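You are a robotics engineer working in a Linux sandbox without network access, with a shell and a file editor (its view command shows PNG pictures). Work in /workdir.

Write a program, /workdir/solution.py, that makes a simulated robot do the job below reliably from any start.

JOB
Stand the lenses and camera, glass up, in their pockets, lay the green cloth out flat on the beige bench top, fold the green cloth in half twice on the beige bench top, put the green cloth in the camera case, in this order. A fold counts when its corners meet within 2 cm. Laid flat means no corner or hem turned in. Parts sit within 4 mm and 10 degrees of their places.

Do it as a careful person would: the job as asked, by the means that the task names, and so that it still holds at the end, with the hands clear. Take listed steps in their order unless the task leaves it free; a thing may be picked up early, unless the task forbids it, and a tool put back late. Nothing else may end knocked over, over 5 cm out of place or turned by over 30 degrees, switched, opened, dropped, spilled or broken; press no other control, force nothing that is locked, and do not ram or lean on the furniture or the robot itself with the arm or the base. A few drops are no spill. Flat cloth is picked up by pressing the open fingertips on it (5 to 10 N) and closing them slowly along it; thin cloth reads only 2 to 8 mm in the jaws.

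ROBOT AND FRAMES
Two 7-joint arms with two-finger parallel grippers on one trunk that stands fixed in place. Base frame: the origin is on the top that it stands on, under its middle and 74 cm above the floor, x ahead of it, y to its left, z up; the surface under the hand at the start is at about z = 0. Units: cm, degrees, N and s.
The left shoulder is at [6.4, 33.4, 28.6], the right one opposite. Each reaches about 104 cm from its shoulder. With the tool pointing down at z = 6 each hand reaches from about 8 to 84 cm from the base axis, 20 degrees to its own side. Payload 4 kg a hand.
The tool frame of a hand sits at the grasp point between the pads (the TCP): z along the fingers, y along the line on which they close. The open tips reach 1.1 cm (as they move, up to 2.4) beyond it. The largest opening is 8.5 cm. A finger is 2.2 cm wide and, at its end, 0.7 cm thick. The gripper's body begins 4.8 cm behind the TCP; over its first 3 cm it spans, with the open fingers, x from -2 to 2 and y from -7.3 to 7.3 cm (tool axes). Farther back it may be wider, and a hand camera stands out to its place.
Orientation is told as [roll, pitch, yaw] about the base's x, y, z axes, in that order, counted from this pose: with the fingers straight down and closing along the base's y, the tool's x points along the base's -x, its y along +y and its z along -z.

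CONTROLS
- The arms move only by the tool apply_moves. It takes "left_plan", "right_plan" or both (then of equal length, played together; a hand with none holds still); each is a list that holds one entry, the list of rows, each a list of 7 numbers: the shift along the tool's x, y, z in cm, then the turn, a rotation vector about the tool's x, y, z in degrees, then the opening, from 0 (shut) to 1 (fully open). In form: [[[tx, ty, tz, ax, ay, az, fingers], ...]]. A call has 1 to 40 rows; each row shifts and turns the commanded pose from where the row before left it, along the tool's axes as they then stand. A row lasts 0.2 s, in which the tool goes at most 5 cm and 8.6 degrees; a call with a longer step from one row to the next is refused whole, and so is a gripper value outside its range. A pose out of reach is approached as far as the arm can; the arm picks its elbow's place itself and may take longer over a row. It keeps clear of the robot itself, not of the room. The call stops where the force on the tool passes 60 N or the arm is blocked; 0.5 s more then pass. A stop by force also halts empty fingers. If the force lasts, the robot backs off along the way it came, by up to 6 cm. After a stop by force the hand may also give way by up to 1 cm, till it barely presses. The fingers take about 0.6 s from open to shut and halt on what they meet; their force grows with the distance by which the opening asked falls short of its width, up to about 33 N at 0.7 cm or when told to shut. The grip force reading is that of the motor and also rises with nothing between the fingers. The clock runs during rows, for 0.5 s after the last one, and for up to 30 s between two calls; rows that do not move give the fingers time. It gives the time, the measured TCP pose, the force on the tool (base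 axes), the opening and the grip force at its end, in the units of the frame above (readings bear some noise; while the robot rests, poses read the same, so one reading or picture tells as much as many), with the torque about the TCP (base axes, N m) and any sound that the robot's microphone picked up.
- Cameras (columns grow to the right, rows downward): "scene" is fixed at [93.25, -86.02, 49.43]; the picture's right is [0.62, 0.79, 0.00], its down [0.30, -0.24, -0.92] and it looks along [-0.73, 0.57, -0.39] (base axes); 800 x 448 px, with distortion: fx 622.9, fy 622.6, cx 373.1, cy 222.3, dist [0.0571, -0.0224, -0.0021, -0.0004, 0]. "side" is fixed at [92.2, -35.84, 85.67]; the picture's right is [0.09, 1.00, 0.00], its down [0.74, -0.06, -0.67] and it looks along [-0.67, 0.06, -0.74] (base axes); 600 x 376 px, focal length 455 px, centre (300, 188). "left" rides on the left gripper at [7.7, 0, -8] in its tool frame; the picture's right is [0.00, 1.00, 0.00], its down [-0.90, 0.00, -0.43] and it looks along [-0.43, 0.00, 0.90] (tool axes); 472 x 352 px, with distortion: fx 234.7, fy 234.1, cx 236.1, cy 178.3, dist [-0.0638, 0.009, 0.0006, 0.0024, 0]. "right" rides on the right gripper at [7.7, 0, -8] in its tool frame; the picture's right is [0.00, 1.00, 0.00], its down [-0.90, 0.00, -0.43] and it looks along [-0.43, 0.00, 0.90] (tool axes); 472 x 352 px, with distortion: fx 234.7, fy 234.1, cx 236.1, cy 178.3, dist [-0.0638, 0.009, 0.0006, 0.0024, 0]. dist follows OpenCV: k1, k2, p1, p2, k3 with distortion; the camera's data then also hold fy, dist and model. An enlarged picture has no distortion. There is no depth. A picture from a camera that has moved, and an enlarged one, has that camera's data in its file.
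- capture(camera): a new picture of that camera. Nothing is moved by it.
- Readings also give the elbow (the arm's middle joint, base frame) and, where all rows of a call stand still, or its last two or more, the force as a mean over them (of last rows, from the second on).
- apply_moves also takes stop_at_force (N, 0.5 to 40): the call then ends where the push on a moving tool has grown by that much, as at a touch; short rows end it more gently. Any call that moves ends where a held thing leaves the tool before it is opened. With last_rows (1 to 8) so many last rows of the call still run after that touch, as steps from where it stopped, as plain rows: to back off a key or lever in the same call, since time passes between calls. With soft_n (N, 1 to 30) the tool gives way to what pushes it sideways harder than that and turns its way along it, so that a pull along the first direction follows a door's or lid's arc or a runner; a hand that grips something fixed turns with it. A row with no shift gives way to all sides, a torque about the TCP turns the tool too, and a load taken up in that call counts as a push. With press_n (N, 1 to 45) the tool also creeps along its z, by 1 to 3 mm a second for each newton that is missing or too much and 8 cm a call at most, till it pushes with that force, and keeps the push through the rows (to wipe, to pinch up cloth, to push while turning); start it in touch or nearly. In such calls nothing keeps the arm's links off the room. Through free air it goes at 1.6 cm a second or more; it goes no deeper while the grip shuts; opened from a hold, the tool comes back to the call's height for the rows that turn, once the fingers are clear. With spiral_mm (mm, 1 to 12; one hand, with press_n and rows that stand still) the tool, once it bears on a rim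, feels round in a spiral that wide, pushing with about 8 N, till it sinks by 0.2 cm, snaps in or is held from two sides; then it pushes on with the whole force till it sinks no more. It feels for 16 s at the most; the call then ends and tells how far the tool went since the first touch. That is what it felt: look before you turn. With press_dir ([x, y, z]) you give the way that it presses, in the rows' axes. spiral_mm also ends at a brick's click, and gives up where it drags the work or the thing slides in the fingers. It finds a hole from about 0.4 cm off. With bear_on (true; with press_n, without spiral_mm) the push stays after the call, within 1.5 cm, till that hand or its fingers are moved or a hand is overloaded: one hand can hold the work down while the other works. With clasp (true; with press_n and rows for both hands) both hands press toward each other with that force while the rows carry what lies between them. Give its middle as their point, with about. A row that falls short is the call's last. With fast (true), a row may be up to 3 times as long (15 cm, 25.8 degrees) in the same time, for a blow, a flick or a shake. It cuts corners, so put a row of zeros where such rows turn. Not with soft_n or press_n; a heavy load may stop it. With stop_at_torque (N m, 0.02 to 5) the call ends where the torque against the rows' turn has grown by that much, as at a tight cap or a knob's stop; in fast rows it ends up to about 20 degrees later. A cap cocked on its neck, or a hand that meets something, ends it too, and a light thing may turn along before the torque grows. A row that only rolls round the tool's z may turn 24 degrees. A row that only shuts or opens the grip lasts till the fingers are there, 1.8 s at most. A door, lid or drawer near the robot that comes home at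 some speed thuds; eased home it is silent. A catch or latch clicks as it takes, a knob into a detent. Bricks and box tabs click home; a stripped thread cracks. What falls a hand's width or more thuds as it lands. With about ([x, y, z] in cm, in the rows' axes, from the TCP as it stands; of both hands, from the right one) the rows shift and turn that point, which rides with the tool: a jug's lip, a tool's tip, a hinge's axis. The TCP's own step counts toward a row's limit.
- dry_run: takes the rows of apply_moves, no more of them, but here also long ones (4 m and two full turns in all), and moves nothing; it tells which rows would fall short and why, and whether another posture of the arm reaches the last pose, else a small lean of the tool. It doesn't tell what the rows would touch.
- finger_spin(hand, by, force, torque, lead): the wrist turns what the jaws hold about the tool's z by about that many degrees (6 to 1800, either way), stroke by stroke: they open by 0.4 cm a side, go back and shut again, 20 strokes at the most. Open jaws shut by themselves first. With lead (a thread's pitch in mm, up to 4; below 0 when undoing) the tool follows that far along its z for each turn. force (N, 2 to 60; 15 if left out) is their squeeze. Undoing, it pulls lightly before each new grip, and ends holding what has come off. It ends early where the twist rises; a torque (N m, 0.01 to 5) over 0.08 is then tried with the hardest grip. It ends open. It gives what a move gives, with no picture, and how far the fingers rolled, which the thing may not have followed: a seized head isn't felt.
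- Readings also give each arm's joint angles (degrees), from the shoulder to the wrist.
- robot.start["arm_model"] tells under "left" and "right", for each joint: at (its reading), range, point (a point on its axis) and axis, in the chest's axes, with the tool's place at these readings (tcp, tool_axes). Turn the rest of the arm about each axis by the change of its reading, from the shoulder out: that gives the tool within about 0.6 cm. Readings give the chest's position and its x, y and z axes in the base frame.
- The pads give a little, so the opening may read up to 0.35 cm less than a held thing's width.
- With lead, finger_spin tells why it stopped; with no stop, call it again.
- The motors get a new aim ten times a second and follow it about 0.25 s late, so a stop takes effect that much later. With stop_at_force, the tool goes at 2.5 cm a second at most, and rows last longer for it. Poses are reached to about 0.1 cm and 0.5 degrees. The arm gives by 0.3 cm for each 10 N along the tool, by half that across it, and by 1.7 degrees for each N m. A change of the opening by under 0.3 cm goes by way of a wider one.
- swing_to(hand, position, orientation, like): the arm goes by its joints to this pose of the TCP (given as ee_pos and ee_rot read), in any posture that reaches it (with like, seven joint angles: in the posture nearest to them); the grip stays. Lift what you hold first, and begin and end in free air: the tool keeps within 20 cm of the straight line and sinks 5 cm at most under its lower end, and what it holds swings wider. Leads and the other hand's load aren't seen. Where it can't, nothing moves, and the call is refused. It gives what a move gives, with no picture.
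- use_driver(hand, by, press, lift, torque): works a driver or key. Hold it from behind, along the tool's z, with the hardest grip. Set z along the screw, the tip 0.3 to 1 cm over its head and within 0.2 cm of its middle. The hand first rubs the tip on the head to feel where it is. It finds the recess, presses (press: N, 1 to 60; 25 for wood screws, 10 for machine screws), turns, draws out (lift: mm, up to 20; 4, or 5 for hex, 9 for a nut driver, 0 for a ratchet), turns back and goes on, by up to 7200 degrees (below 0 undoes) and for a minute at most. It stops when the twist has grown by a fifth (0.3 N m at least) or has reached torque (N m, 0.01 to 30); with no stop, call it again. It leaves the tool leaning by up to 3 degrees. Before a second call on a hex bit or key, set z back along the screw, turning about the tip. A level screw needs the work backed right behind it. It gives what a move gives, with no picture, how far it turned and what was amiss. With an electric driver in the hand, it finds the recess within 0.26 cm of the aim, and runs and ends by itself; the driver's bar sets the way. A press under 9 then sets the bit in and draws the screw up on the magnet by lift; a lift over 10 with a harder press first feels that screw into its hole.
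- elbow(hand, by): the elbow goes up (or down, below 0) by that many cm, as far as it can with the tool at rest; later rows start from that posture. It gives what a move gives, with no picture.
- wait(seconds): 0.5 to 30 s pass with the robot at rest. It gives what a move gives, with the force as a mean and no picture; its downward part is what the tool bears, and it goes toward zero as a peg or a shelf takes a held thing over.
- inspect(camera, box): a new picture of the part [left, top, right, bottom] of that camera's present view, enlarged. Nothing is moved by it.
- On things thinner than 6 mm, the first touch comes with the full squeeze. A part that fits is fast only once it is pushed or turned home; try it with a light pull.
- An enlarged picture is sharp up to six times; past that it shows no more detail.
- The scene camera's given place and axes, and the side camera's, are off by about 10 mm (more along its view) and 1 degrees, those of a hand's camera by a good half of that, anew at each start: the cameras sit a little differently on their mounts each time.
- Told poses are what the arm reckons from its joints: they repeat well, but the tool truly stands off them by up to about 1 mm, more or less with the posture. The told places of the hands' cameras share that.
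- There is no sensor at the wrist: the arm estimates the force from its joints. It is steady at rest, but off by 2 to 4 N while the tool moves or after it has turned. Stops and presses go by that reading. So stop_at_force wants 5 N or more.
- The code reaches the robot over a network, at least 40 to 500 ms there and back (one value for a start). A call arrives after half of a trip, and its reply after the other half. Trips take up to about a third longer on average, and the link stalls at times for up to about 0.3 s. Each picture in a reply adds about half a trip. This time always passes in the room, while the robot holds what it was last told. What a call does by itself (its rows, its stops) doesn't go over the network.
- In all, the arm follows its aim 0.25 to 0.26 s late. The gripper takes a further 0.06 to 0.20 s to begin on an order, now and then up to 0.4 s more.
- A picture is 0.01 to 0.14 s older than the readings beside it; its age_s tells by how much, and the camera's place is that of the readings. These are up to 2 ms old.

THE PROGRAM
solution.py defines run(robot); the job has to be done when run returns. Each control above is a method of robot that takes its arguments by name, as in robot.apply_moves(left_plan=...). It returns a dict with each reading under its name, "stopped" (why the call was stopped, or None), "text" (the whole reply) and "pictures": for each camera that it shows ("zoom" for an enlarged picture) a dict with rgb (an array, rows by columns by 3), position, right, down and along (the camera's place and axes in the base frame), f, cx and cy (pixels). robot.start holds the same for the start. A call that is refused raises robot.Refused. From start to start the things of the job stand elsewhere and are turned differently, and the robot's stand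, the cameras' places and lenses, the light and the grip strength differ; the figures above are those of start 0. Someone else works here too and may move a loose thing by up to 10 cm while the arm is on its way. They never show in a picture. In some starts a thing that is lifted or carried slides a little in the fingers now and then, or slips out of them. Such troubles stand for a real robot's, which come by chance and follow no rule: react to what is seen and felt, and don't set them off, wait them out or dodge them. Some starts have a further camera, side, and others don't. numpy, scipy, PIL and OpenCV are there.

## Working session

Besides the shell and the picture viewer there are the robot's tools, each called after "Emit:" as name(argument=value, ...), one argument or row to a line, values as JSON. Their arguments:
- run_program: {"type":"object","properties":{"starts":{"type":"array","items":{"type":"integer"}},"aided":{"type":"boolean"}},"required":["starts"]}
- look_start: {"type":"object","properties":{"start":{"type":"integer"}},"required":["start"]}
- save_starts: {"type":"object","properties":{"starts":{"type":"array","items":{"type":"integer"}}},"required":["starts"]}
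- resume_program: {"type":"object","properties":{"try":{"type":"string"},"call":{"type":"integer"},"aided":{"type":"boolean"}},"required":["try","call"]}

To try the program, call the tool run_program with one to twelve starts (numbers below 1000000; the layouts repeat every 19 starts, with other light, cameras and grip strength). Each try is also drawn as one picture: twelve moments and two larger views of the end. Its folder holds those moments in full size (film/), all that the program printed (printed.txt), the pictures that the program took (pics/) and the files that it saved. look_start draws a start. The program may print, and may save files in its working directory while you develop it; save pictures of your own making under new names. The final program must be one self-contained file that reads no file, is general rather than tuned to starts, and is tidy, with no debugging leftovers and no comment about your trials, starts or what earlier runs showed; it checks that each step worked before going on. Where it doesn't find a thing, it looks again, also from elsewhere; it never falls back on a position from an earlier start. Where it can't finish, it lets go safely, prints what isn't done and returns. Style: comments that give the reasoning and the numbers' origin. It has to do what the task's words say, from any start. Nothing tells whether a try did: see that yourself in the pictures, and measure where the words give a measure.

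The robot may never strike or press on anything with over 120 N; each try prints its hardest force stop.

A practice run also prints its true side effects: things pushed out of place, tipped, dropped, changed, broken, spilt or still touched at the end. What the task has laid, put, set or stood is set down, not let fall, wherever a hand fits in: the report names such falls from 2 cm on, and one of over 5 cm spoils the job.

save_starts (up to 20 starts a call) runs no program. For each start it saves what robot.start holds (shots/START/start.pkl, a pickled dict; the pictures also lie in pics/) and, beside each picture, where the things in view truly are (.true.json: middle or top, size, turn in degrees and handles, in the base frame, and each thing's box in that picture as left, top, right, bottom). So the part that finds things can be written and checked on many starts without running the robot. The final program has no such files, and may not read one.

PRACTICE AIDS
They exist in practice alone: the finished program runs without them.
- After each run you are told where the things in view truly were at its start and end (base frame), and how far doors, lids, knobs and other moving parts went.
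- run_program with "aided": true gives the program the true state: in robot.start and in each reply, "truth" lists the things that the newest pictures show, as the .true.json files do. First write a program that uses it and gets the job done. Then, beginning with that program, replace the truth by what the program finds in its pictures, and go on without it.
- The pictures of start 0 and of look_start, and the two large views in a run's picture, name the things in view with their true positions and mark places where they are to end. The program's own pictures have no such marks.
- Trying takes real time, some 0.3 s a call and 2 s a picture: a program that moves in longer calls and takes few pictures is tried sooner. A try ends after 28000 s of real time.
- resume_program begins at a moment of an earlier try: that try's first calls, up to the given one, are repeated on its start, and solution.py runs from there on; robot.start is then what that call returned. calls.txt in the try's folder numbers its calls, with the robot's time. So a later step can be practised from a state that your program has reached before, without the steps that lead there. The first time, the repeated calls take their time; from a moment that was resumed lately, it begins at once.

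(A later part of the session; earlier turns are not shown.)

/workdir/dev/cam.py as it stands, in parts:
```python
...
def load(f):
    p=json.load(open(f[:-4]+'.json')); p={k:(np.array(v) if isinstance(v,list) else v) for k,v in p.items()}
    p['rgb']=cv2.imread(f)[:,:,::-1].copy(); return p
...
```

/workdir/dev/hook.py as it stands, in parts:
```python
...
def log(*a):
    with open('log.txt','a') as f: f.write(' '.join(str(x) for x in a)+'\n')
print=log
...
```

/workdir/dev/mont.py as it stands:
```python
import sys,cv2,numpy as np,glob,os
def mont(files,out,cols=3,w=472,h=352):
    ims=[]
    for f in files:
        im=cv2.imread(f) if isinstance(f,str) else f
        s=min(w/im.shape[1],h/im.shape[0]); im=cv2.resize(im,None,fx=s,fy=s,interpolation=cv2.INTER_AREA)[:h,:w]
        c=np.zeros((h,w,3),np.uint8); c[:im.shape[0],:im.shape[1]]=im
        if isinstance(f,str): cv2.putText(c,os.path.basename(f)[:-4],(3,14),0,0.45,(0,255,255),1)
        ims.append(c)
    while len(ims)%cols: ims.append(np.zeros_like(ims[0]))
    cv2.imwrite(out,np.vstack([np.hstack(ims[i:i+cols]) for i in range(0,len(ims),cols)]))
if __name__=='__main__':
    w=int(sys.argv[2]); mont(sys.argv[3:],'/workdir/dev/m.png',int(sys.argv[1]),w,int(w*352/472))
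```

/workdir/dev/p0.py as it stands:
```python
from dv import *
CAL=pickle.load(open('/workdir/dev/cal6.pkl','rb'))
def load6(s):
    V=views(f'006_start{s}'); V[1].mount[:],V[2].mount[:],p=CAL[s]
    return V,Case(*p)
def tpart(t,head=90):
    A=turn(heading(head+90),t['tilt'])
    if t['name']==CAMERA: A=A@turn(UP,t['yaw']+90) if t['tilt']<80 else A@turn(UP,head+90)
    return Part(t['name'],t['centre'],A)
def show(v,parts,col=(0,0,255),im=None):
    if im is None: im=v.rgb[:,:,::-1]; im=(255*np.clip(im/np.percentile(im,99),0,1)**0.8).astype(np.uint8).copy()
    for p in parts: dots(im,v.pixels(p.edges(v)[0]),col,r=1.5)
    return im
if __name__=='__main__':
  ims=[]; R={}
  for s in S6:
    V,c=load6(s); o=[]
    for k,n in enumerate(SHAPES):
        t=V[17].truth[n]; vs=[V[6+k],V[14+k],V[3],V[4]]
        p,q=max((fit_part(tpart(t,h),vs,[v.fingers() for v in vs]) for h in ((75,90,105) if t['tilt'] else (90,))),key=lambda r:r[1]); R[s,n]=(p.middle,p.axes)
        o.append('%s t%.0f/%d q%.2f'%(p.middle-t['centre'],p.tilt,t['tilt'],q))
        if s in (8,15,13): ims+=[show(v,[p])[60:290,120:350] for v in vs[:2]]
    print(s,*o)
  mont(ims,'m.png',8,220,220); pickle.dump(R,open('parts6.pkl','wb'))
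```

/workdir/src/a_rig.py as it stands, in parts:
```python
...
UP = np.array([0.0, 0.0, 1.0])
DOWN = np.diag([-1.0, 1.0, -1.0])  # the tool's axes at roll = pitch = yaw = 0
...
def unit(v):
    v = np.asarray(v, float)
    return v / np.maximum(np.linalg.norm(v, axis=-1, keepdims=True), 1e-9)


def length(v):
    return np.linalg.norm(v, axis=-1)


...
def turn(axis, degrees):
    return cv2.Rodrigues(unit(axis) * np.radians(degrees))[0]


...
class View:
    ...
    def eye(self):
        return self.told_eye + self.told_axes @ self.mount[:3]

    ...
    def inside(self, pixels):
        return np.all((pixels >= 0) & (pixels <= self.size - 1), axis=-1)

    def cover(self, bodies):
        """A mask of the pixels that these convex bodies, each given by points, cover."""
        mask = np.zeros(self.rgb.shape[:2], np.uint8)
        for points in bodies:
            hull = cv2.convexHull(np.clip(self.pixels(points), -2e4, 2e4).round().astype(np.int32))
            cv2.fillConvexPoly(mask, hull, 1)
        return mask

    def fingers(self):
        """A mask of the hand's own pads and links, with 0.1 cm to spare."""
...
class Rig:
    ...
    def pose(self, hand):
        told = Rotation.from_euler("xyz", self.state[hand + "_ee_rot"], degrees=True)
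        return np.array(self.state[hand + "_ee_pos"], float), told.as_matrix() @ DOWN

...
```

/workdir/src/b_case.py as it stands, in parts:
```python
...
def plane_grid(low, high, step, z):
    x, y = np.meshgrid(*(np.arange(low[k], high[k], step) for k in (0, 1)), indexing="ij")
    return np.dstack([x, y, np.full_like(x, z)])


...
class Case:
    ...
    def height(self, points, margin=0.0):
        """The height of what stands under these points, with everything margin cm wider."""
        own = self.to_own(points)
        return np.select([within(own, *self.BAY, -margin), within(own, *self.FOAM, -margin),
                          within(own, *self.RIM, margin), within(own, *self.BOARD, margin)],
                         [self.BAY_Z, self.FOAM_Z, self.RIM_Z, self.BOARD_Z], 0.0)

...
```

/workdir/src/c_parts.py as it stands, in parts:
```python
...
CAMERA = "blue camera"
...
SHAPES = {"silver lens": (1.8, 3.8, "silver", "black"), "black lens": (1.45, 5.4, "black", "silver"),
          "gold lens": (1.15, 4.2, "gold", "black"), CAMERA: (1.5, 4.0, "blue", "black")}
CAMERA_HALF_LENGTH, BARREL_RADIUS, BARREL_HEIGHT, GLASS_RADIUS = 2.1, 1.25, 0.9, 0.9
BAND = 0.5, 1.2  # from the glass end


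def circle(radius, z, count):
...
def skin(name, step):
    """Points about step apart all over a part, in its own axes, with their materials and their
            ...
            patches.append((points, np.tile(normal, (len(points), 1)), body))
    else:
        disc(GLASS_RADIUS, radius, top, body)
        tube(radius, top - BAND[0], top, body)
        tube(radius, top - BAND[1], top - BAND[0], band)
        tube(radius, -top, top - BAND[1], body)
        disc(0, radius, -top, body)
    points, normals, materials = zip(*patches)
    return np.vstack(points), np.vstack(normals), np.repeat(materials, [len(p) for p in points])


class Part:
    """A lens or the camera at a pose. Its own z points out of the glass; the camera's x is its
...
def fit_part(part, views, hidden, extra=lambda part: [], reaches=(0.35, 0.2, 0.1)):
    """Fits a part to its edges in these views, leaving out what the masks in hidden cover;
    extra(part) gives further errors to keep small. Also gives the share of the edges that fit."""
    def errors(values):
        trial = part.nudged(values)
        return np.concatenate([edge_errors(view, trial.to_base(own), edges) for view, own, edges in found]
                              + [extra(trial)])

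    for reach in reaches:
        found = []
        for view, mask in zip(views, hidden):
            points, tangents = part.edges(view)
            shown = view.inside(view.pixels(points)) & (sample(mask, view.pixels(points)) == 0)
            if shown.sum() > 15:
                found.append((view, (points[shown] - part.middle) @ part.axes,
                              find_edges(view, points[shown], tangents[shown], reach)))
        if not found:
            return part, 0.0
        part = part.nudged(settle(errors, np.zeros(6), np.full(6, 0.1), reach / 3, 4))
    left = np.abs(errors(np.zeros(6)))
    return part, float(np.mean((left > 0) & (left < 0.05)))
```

```bash
cd /workdir && python3 - <<'E'
s=open('src/a_rig.py').read()
s=s.replace('''    def cover(self, bodies):''','''    def bench_colour(self):
        """The colour of the pale things in the picture, mostly bench; it tells the colour cast."""
        total = self.smooth.sum(axis=2)
        pale = (np.ptp(self.smooth, axis=2) < 0.085 * total) & (total > np.percentile(total, 60))
        return np.median(self.smooth[pale], axis=0) if pale.sum() > 500 else np.full(3, total.mean() / 2.5)

    def cover(self, bodies):''')
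open('src/a_rig.py','w').write(s)
s=open('src/c_parts.py').read()
s=s.replace('''BAND = 0.5, 1.2  # from the glass end
''','''BAND = 0.5, 1.2  # from the glass end
MATERIALS = "glass", "blue", "gold", "black", "silver"
''')
s=s.replace('''    return np.vstack(points), np.vstack(normals), np.repeat(materials, [len(p) for p in points])''','''    return (np.vstack(points), np.vstack(normals),
            np.repeat([MATERIALS.index(m) for m in materials], [len(p) for p in points]))''')
s=s.replace('''    return part, float(np.mean((left > 0) & (left < 0.05)))''','''    return part, float(np.mean((left > 0) & (left < reaches[-1] / 2)))''')
s+='''

def ramp(values, low, high):
    return np.clip((values - low) / (high - low), 0, 1)


def material_votes(view):
    """For each material, how much each pixel speaks for it (over 0) or against it (down to -1).
    The limits are logarithms of ratios to the bench's colour, measured under many lights; the
    rarer a colour is on this bench, the more it counts."""
    red, green, blue = np.moveaxis(np.log(view.smooth / view.bench_colour()), 2, 0)
    cold = blue - red
    return np.array([
        5.0 * ramp(cold, 0.45, 0.7), 2.5 * ramp(cold, 0.45, 0.8), 2.5 * ramp(green - blue, 0.12, 0.35),
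        2.2 * ramp(-green, 0.5, 0.9) * ramp(-cold, -0.42, -0.26),
        ramp(green, -0.75, -0.45) * ramp(-np.abs(cold - 0.1), -0.2, -0.06) * (1.1 + ramp(green, 0.15, 0.45)),
    ], np.float32) - 1


def colour_scores(name, middles, axes, views, votes, step):
    """For each of many poses, the votes for what the part would show there, in cm2 a view."""
    points, normals, materials = skin(name, step)
    points = middles[:, None] + points @ np.swapaxes(axes, -1, -2)
    normals = normals @ np.swapaxes(axes, -1, -2)
    total = 0
    for view, vote in zip(views, votes):
        pixels = view.pixels(points)
        area = np.maximum((normals @ unit(view.eye - middles)[..., None])[..., 0], 0) * view.inside(pixels)
        column, row = np.moveaxis(np.clip(pixels + 0.5, 0, view.size - 1).astype(int), -1, 0)
        total = total + (area * vote[materials, row, column]).sum(axis=1)
    return total / len(views)


def resting_height(name, middles, axes, case):
    """The height of the middle at which a part so placed and turned touches what is under it."""
    points = skin(name, 0.6)[0] @ np.swapaxes(axes, -1, -2)
    return (case.height(middles[..., None, :] + points, -0.25) - points[..., 2]).max(axis=-1)


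def stable_axes(name):
    """The ways in which a part can stand or lie on a flat top."""
    lying = [turn(UP, yaw) @ turn([0, 1, 0], 90) for yaw in range(0, 360, 30)]
    if name != CAMERA:
        return [np.eye(3), DOWN] + lying
    return ([turn(UP, yaw) @ way for yaw in range(0, 180, 45) for way in (np.eye(3), DOWN)]
            + lying + [axes @ turn(UP, 90) for axes in lying])


def guess_part(name, views, votes, case, low, high):
    """The few likeliest poses of a part between low and high, from colours alone, with scores."""
    grid = plane_grid(low, high, 0.7, 0).reshape(-1, 3)
    grid[:, 2] = case.height(grid)
    blurred = [ndimage.gaussian_filter(vote, (0, *0.25 * view.focal / view.eye[2]))
               for view, vote in zip(views, votes)]
    peaks = []
    for axes in stable_axes(name):
        middles = grid - UP * (skin(name, 0.6)[0] @ axes[2]).min()
        scores = colour_scores(name, middles, axes, views, blurred, 1.1)
        peaks.append((scores.max(), middles[scores.argmax()], axes))
    dice = np.random.default_rng(0)
    guesses = []
    for _, middle, axes in sorted(peaks, key=lambda peak: -peak[0])[:5] + peaks[:1]:
        for spread in (1.0, 0.7, 0.5, 0.3):
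            middles = middle + dice.normal(0, 0.35 * spread, (150, 3))
            tries = Rotation.from_rotvec(dice.normal(0, 12 * spread, (150, 3)), degrees=True).as_matrix() @ axes
            middles[0], tries[0] = middle, axes
            middles[:, 2] = resting_height(name, middles, tries, case)
            scores = colour_scores(name, middles, tries, views, votes, 0.6)
            middle, axes = middles[scores.argmax()], tries[scores.argmax()]
        guesses.append((scores.max(), Part(name, middle, axes)))
    return guesses


def on_support(case):
    """An error for fit_part that keeps the part on what it stands on."""
    return lambda part: [2 * (part.middle[2] - resting_height(part.name, part.middle, part.axes, case))]


def find_parts(names, views, case, low, high, known=()):
    """Those of the named parts that these views show between low and high; the parts in known
    are not to be mistaken for them."""
    hidden = [view.fingers() for view in views]
    votes = [material_votes(view) for view in views]
    found = {}
    # The plainest come first, so that the silver lens isn't made up of their glass and bands.
    for name in sorted(names, key=lambda name: MATERIALS.index(SHAPES[name][2])):
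        bodies = [body for part in (*known, *found.values()) for body in part.bodies()]
        masks = [cv2.dilate(mask | view.cover(bodies), np.ones((3, 3))) for view, mask in zip(views, hidden)]
        free = [np.where(mask, np.minimum(vote, 0) / 2, vote) for vote, mask in zip(votes, masks)]
        best = 0.0
        for _, guess in guess_part(name, views, free, case, low, high):
            part, share = fit_part(guess, views, masks, on_support(case), (0.35, 0.2))
            score = colour_scores(name, part.middle[None], part.axes, views, free, 0.3)[0]
            DEBUG.append((name, part, share, score))
            if share > 0.5 and score > 1.5 and share * score > best:
                best, found[name] = share * score, part
    return found
'''
open('src/c_parts.py','w').write(s)
E
cd dev; cat > p2.py <<'E'
from p0 import *
import dv,time
R=pickle.load(open('parts6.pkl','rb'))
for s in map(int,sys.argv[2:]):
    V,c=load6(s); dv.DEBUG=D=[]; t=time.time()
    F=find_parts(SHAPES,[V[int(n)] for n in sys.argv[1]],c,(12,c.pose[1]+5),(58,c.pose[1]+42))
    o=[]
    for n in SHAPES:
        T=Part(n,*R[s,n]); err=lambda p:(length(p.middle-T.middle),np.degrees(np.arccos(min(1,p.axis@T.axis)))); good=lambda p:err(p)[0]<0.5 and err(p)[1]<12
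        bad=max([(d[2]*d[3],d[2],d[3]) for d in D if d[0]==n and not good(d[1])] or [(0,0,0)])
        g=max([(d[2]*d[3],d[2],d[3]) for d in D if d[0]==n and good(d[1])] or [(0,0,0)])
        o.append(('%.2f %2.0f%s'%(*err(F[n]),' ' if good(F[n]) else '!') if n in F else 'none!')+' g%.2f/%4.1f b%.2f/%4.1f |'%(*g[1:],*bad[1:]))
    print(s,*o,'%.0fs'%(time.time()-t),flush=True)
E
export OMP_NUM_THREADS=1; python3 p2.py 345 3 4 6 7 8 9 & python3 p2.py 345 10 13 15 16 17 18; wait
```

```text
10 0.03  0  g0.96/ 8.4 b0.58/-0.3 | 0.03  0  g0.95/16.4 b0.78/ 2.1 | 0.02  0  g0.93/ 7.9 b0.86/ 2.3 | 0.04  0  g0.87/18.9 b0.81/ 9.5 | 5s
3 0.03  1  g0.93/ 6.8 b0.67/ 0.1 | 0.04  0  g0.95/16.1 b0.37/ 1.5 | 0.02  1  g0.88/ 8.4 b0.72/ 0.4 | 0.03  0  g0.89/19.5 b0.77/11.3 | 5s
13 0.13  4  g0.84/ 6.6 b0.73/ 4.0 | 0.14  2  g0.77/11.2 b0.75/ 0.5 | 0.26  4  g0.81/ 6.5 b0.69/ 2.0 | 0.03  1  g0.71/16.3 b0.85/ 8.6 | 5s
4 0.35 11  g0.87/ 6.4 b0.77/ 4.7 | 0.04  0  g0.92/17.1 b0.67/ 4.2 | 0.03  1  g0.92/11.9 b0.85/ 6.8 | 0.03  0  g0.81/14.7 b0.75/ 6.0 | 5s
15 0.07  1  g0.91/ 1.6 b0.38/ 0.5 | 0.07  2  g0.86/10.6 b0.85/ 4.8 | 0.06  0  g0.85/ 9.7 b0.77/ 1.9 | 0.03  1  g0.83/16.4 b0.82/10.0 | 5s
6 0.03  1  g0.96/ 5.0 b0.43/-0.4 | 0.05  1  g0.92/10.6 b0.82/ 4.8 | 0.03  1  g0.92/11.9 b0.75/ 6.8 | 0.14  2  g0.91/ 7.8 b0.75/ 6.2 | 5s
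16 0.03  1  g0.91/ 6.4 b0.75/ 2.5 | 0.02  0  g0.91/ 9.4 b0.67/ 0.2 | 0.03  0  g0.83/ 7.9 b0.82/ 1.2 | 0.06  1  g0.91/17.2 b0.89/10.6 | 5s
7 0.05  2  g0.88/ 8.3 b0.88/ 1.4 | 0.04  0  g0.85/13.8 b0.69/ 5.4 | 0.07  1  g0.86/ 7.0 b0.77/ 0.2 | 0.02  0  g0.92/20.9 b0.81/12.9 | 5s
17 0.05  1  g0.90/ 2.7 b0.74/ 0.2 | 0.03  0  g0.93/15.9 b0.81/ 2.7 | 0.07  1  g0.82/ 6.3 b0.66/ 2.1 | 0.05  0  g0.91/10.9 b0.76/ 5.6 | 5s
8 0.11  2  g0.92/ 6.3 b0.69/ 0.3 | 0.01  0  g0.94/16.8 b0.66/ 2.8 | 0.03  0  g0.90/10.0 b0.83/ 0.3 | 0.03  1  g0.92/20.0 b0.92/15.7 | 5s
18 0.04  1  g0.87/ 3.5 b0.67/ 0.3 | 0.03  0  g0.92/10.6 b0.82/ 5.0 | 0.05  1  g0.90/ 7.7 b0.69/-0.2 | 0.05  1  g0.80/18.9 b0.82/11.0 | 5s
9 0.07  2  g0.88/ 6.4 b0.64/ 0.3 | 0.06  4  g0.94/11.0 b0.87/ 5.2 | 0.04  0  g0.81/ 9.6 b0.73/ 1.5 | 0.27 20! g0.00/ 0.0 b0.92/17.1 | 5s
```

```bash
cd /workdir && for s in 0 1 4; do grep -A9 "^pinch" runs/008_start$s/log.txt | grep -v "view\|CLOTH" | cut -c1-110 | sed -n 1,9p; done; python3 -c "
import numpy as np
for o in (4.6,0,8.5): print(np.sqrt(5.7**2-(o/2-.55)**2)-3.27)"
```

```text
pinch right [ 43.71 -63.76   0.  ] inward 199 off 0 tilt 0 strain 0.47
   #24 63s/123 apply r [ 43.12 -63.92   9.33] F[ 1. -1.  1.] w4.59 g0 el[ 27. -48.  62.] 
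   #25 65s/135 apply r [ 43.2  -63.87   2.82] F[-1. -2.  2.] w4.59 g0 el[ 30. -51.  59.] 
   #26 67s/145 apply r [ 43.23 -63.93   2.34] F[-1. -1.  0.] w4.59 g0 el[ 30. -51.  58.] 
   #27 69s/169 apply r [ 41.24 -64.73   2.58] F[-1. -3.  8.] w0.20 g26 el[ 28. -51.  59.] 
   #28 70s/180 apply r [ 41.05 -64.63   3.05] F[-2. -2.  1.] w0.20 g26 el[ 28. -51.  59.] 
PINCH bite 3.0 ok 0.2 tip [ 40.97 -64.65   0.65]
   #30 77s/245 apply l [36.01 -2.48 29.23] F[-1.  0. -3.] w8.53 g0 el[11. 31. 70.] r [ 37.99 -25.13  48.44] F[
--
pinch right [ 35.5  -62.42   0.  ] inward -123 off 0 tilt 0 strain 0.69
   #24 55s/117 apply r [ 35.17 -62.87   9.09] F[ 2. -2. -1.] w4.56 g0 el[ 20. -50.  64.] 
   #25 56s/125 apply r [ 35.11 -62.98   2.86] F[ 2. -1. -2.] w4.56 g0 el[ 23. -54.  61.] 
   #26 57s/146 apply r [ 35.18 -63.02   2.27] F[ 1. -1.  7.] w4.61 g1 el[ 23. -54.  61.] 
   #27 60s/177 apply r [ 34.05 -64.92   2.59] F[ 4. -0.  8.] w0.15 g30 el[ 22. -55.  61.] 
   #28 61s/192 apply r [ 33.83 -64.92   2.92] F[ 2. -2. -2.] w0.15 g30 el[ 22. -55.  61.] 
PINCH bite 3.0 ok 0.15 tip [ 33.8  -64.99   0.52]
   #30 66s/260 apply l [35.94 -2.26 29.1 ] F[-4.  0.  0.] w8.52 g0 el[11. 31. 70.] r [ 38.52 -24.87  48.33] F[
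--
pinch right [ 37.36 -60.96   0.  ] inward 216 off 0 tilt 0 strain 0.66
   #24 59s/116 apply r [ 36.83 -61.32   9.08] F[2. 0. 2.] w4.55 g0 el[ 21. -50.  64.] 
   #25 60s/122 apply r [ 36.87 -61.37   2.9 ] F[1. 1. 3.] w4.55 g0 el[ 24. -53.  61.] 
   #26 61s/131 apply r [ 36.86 -61.42   2.57] F[2. 1. 3.] w4.55 g0 el[ 24. -53.  61.] 
   #27 64s/155 apply r [ 35.08 -62.8    2.56] F[1. 3. 6.] w0.16 g28 el[ 23. -54.  61.] 
   #28 65s/165 apply r [ 35.04 -62.77   3.22] F[0. 3. 1.] w0.16 g28 el[ 23. -54.  61.] 
PINCH bite 3.0 ok 0.16 tip [ 34.97 -62.83   0.82]
   #30 70s/220 apply l [35.85 -2.44 29.16] F[-2.  0.  2.] w8.53 g0 el[11. 31. 70.] r [ 37.93 -25.12  48.4 ] F[
--
2.154711973920828
2.403402858955108
1.06589667773576
```

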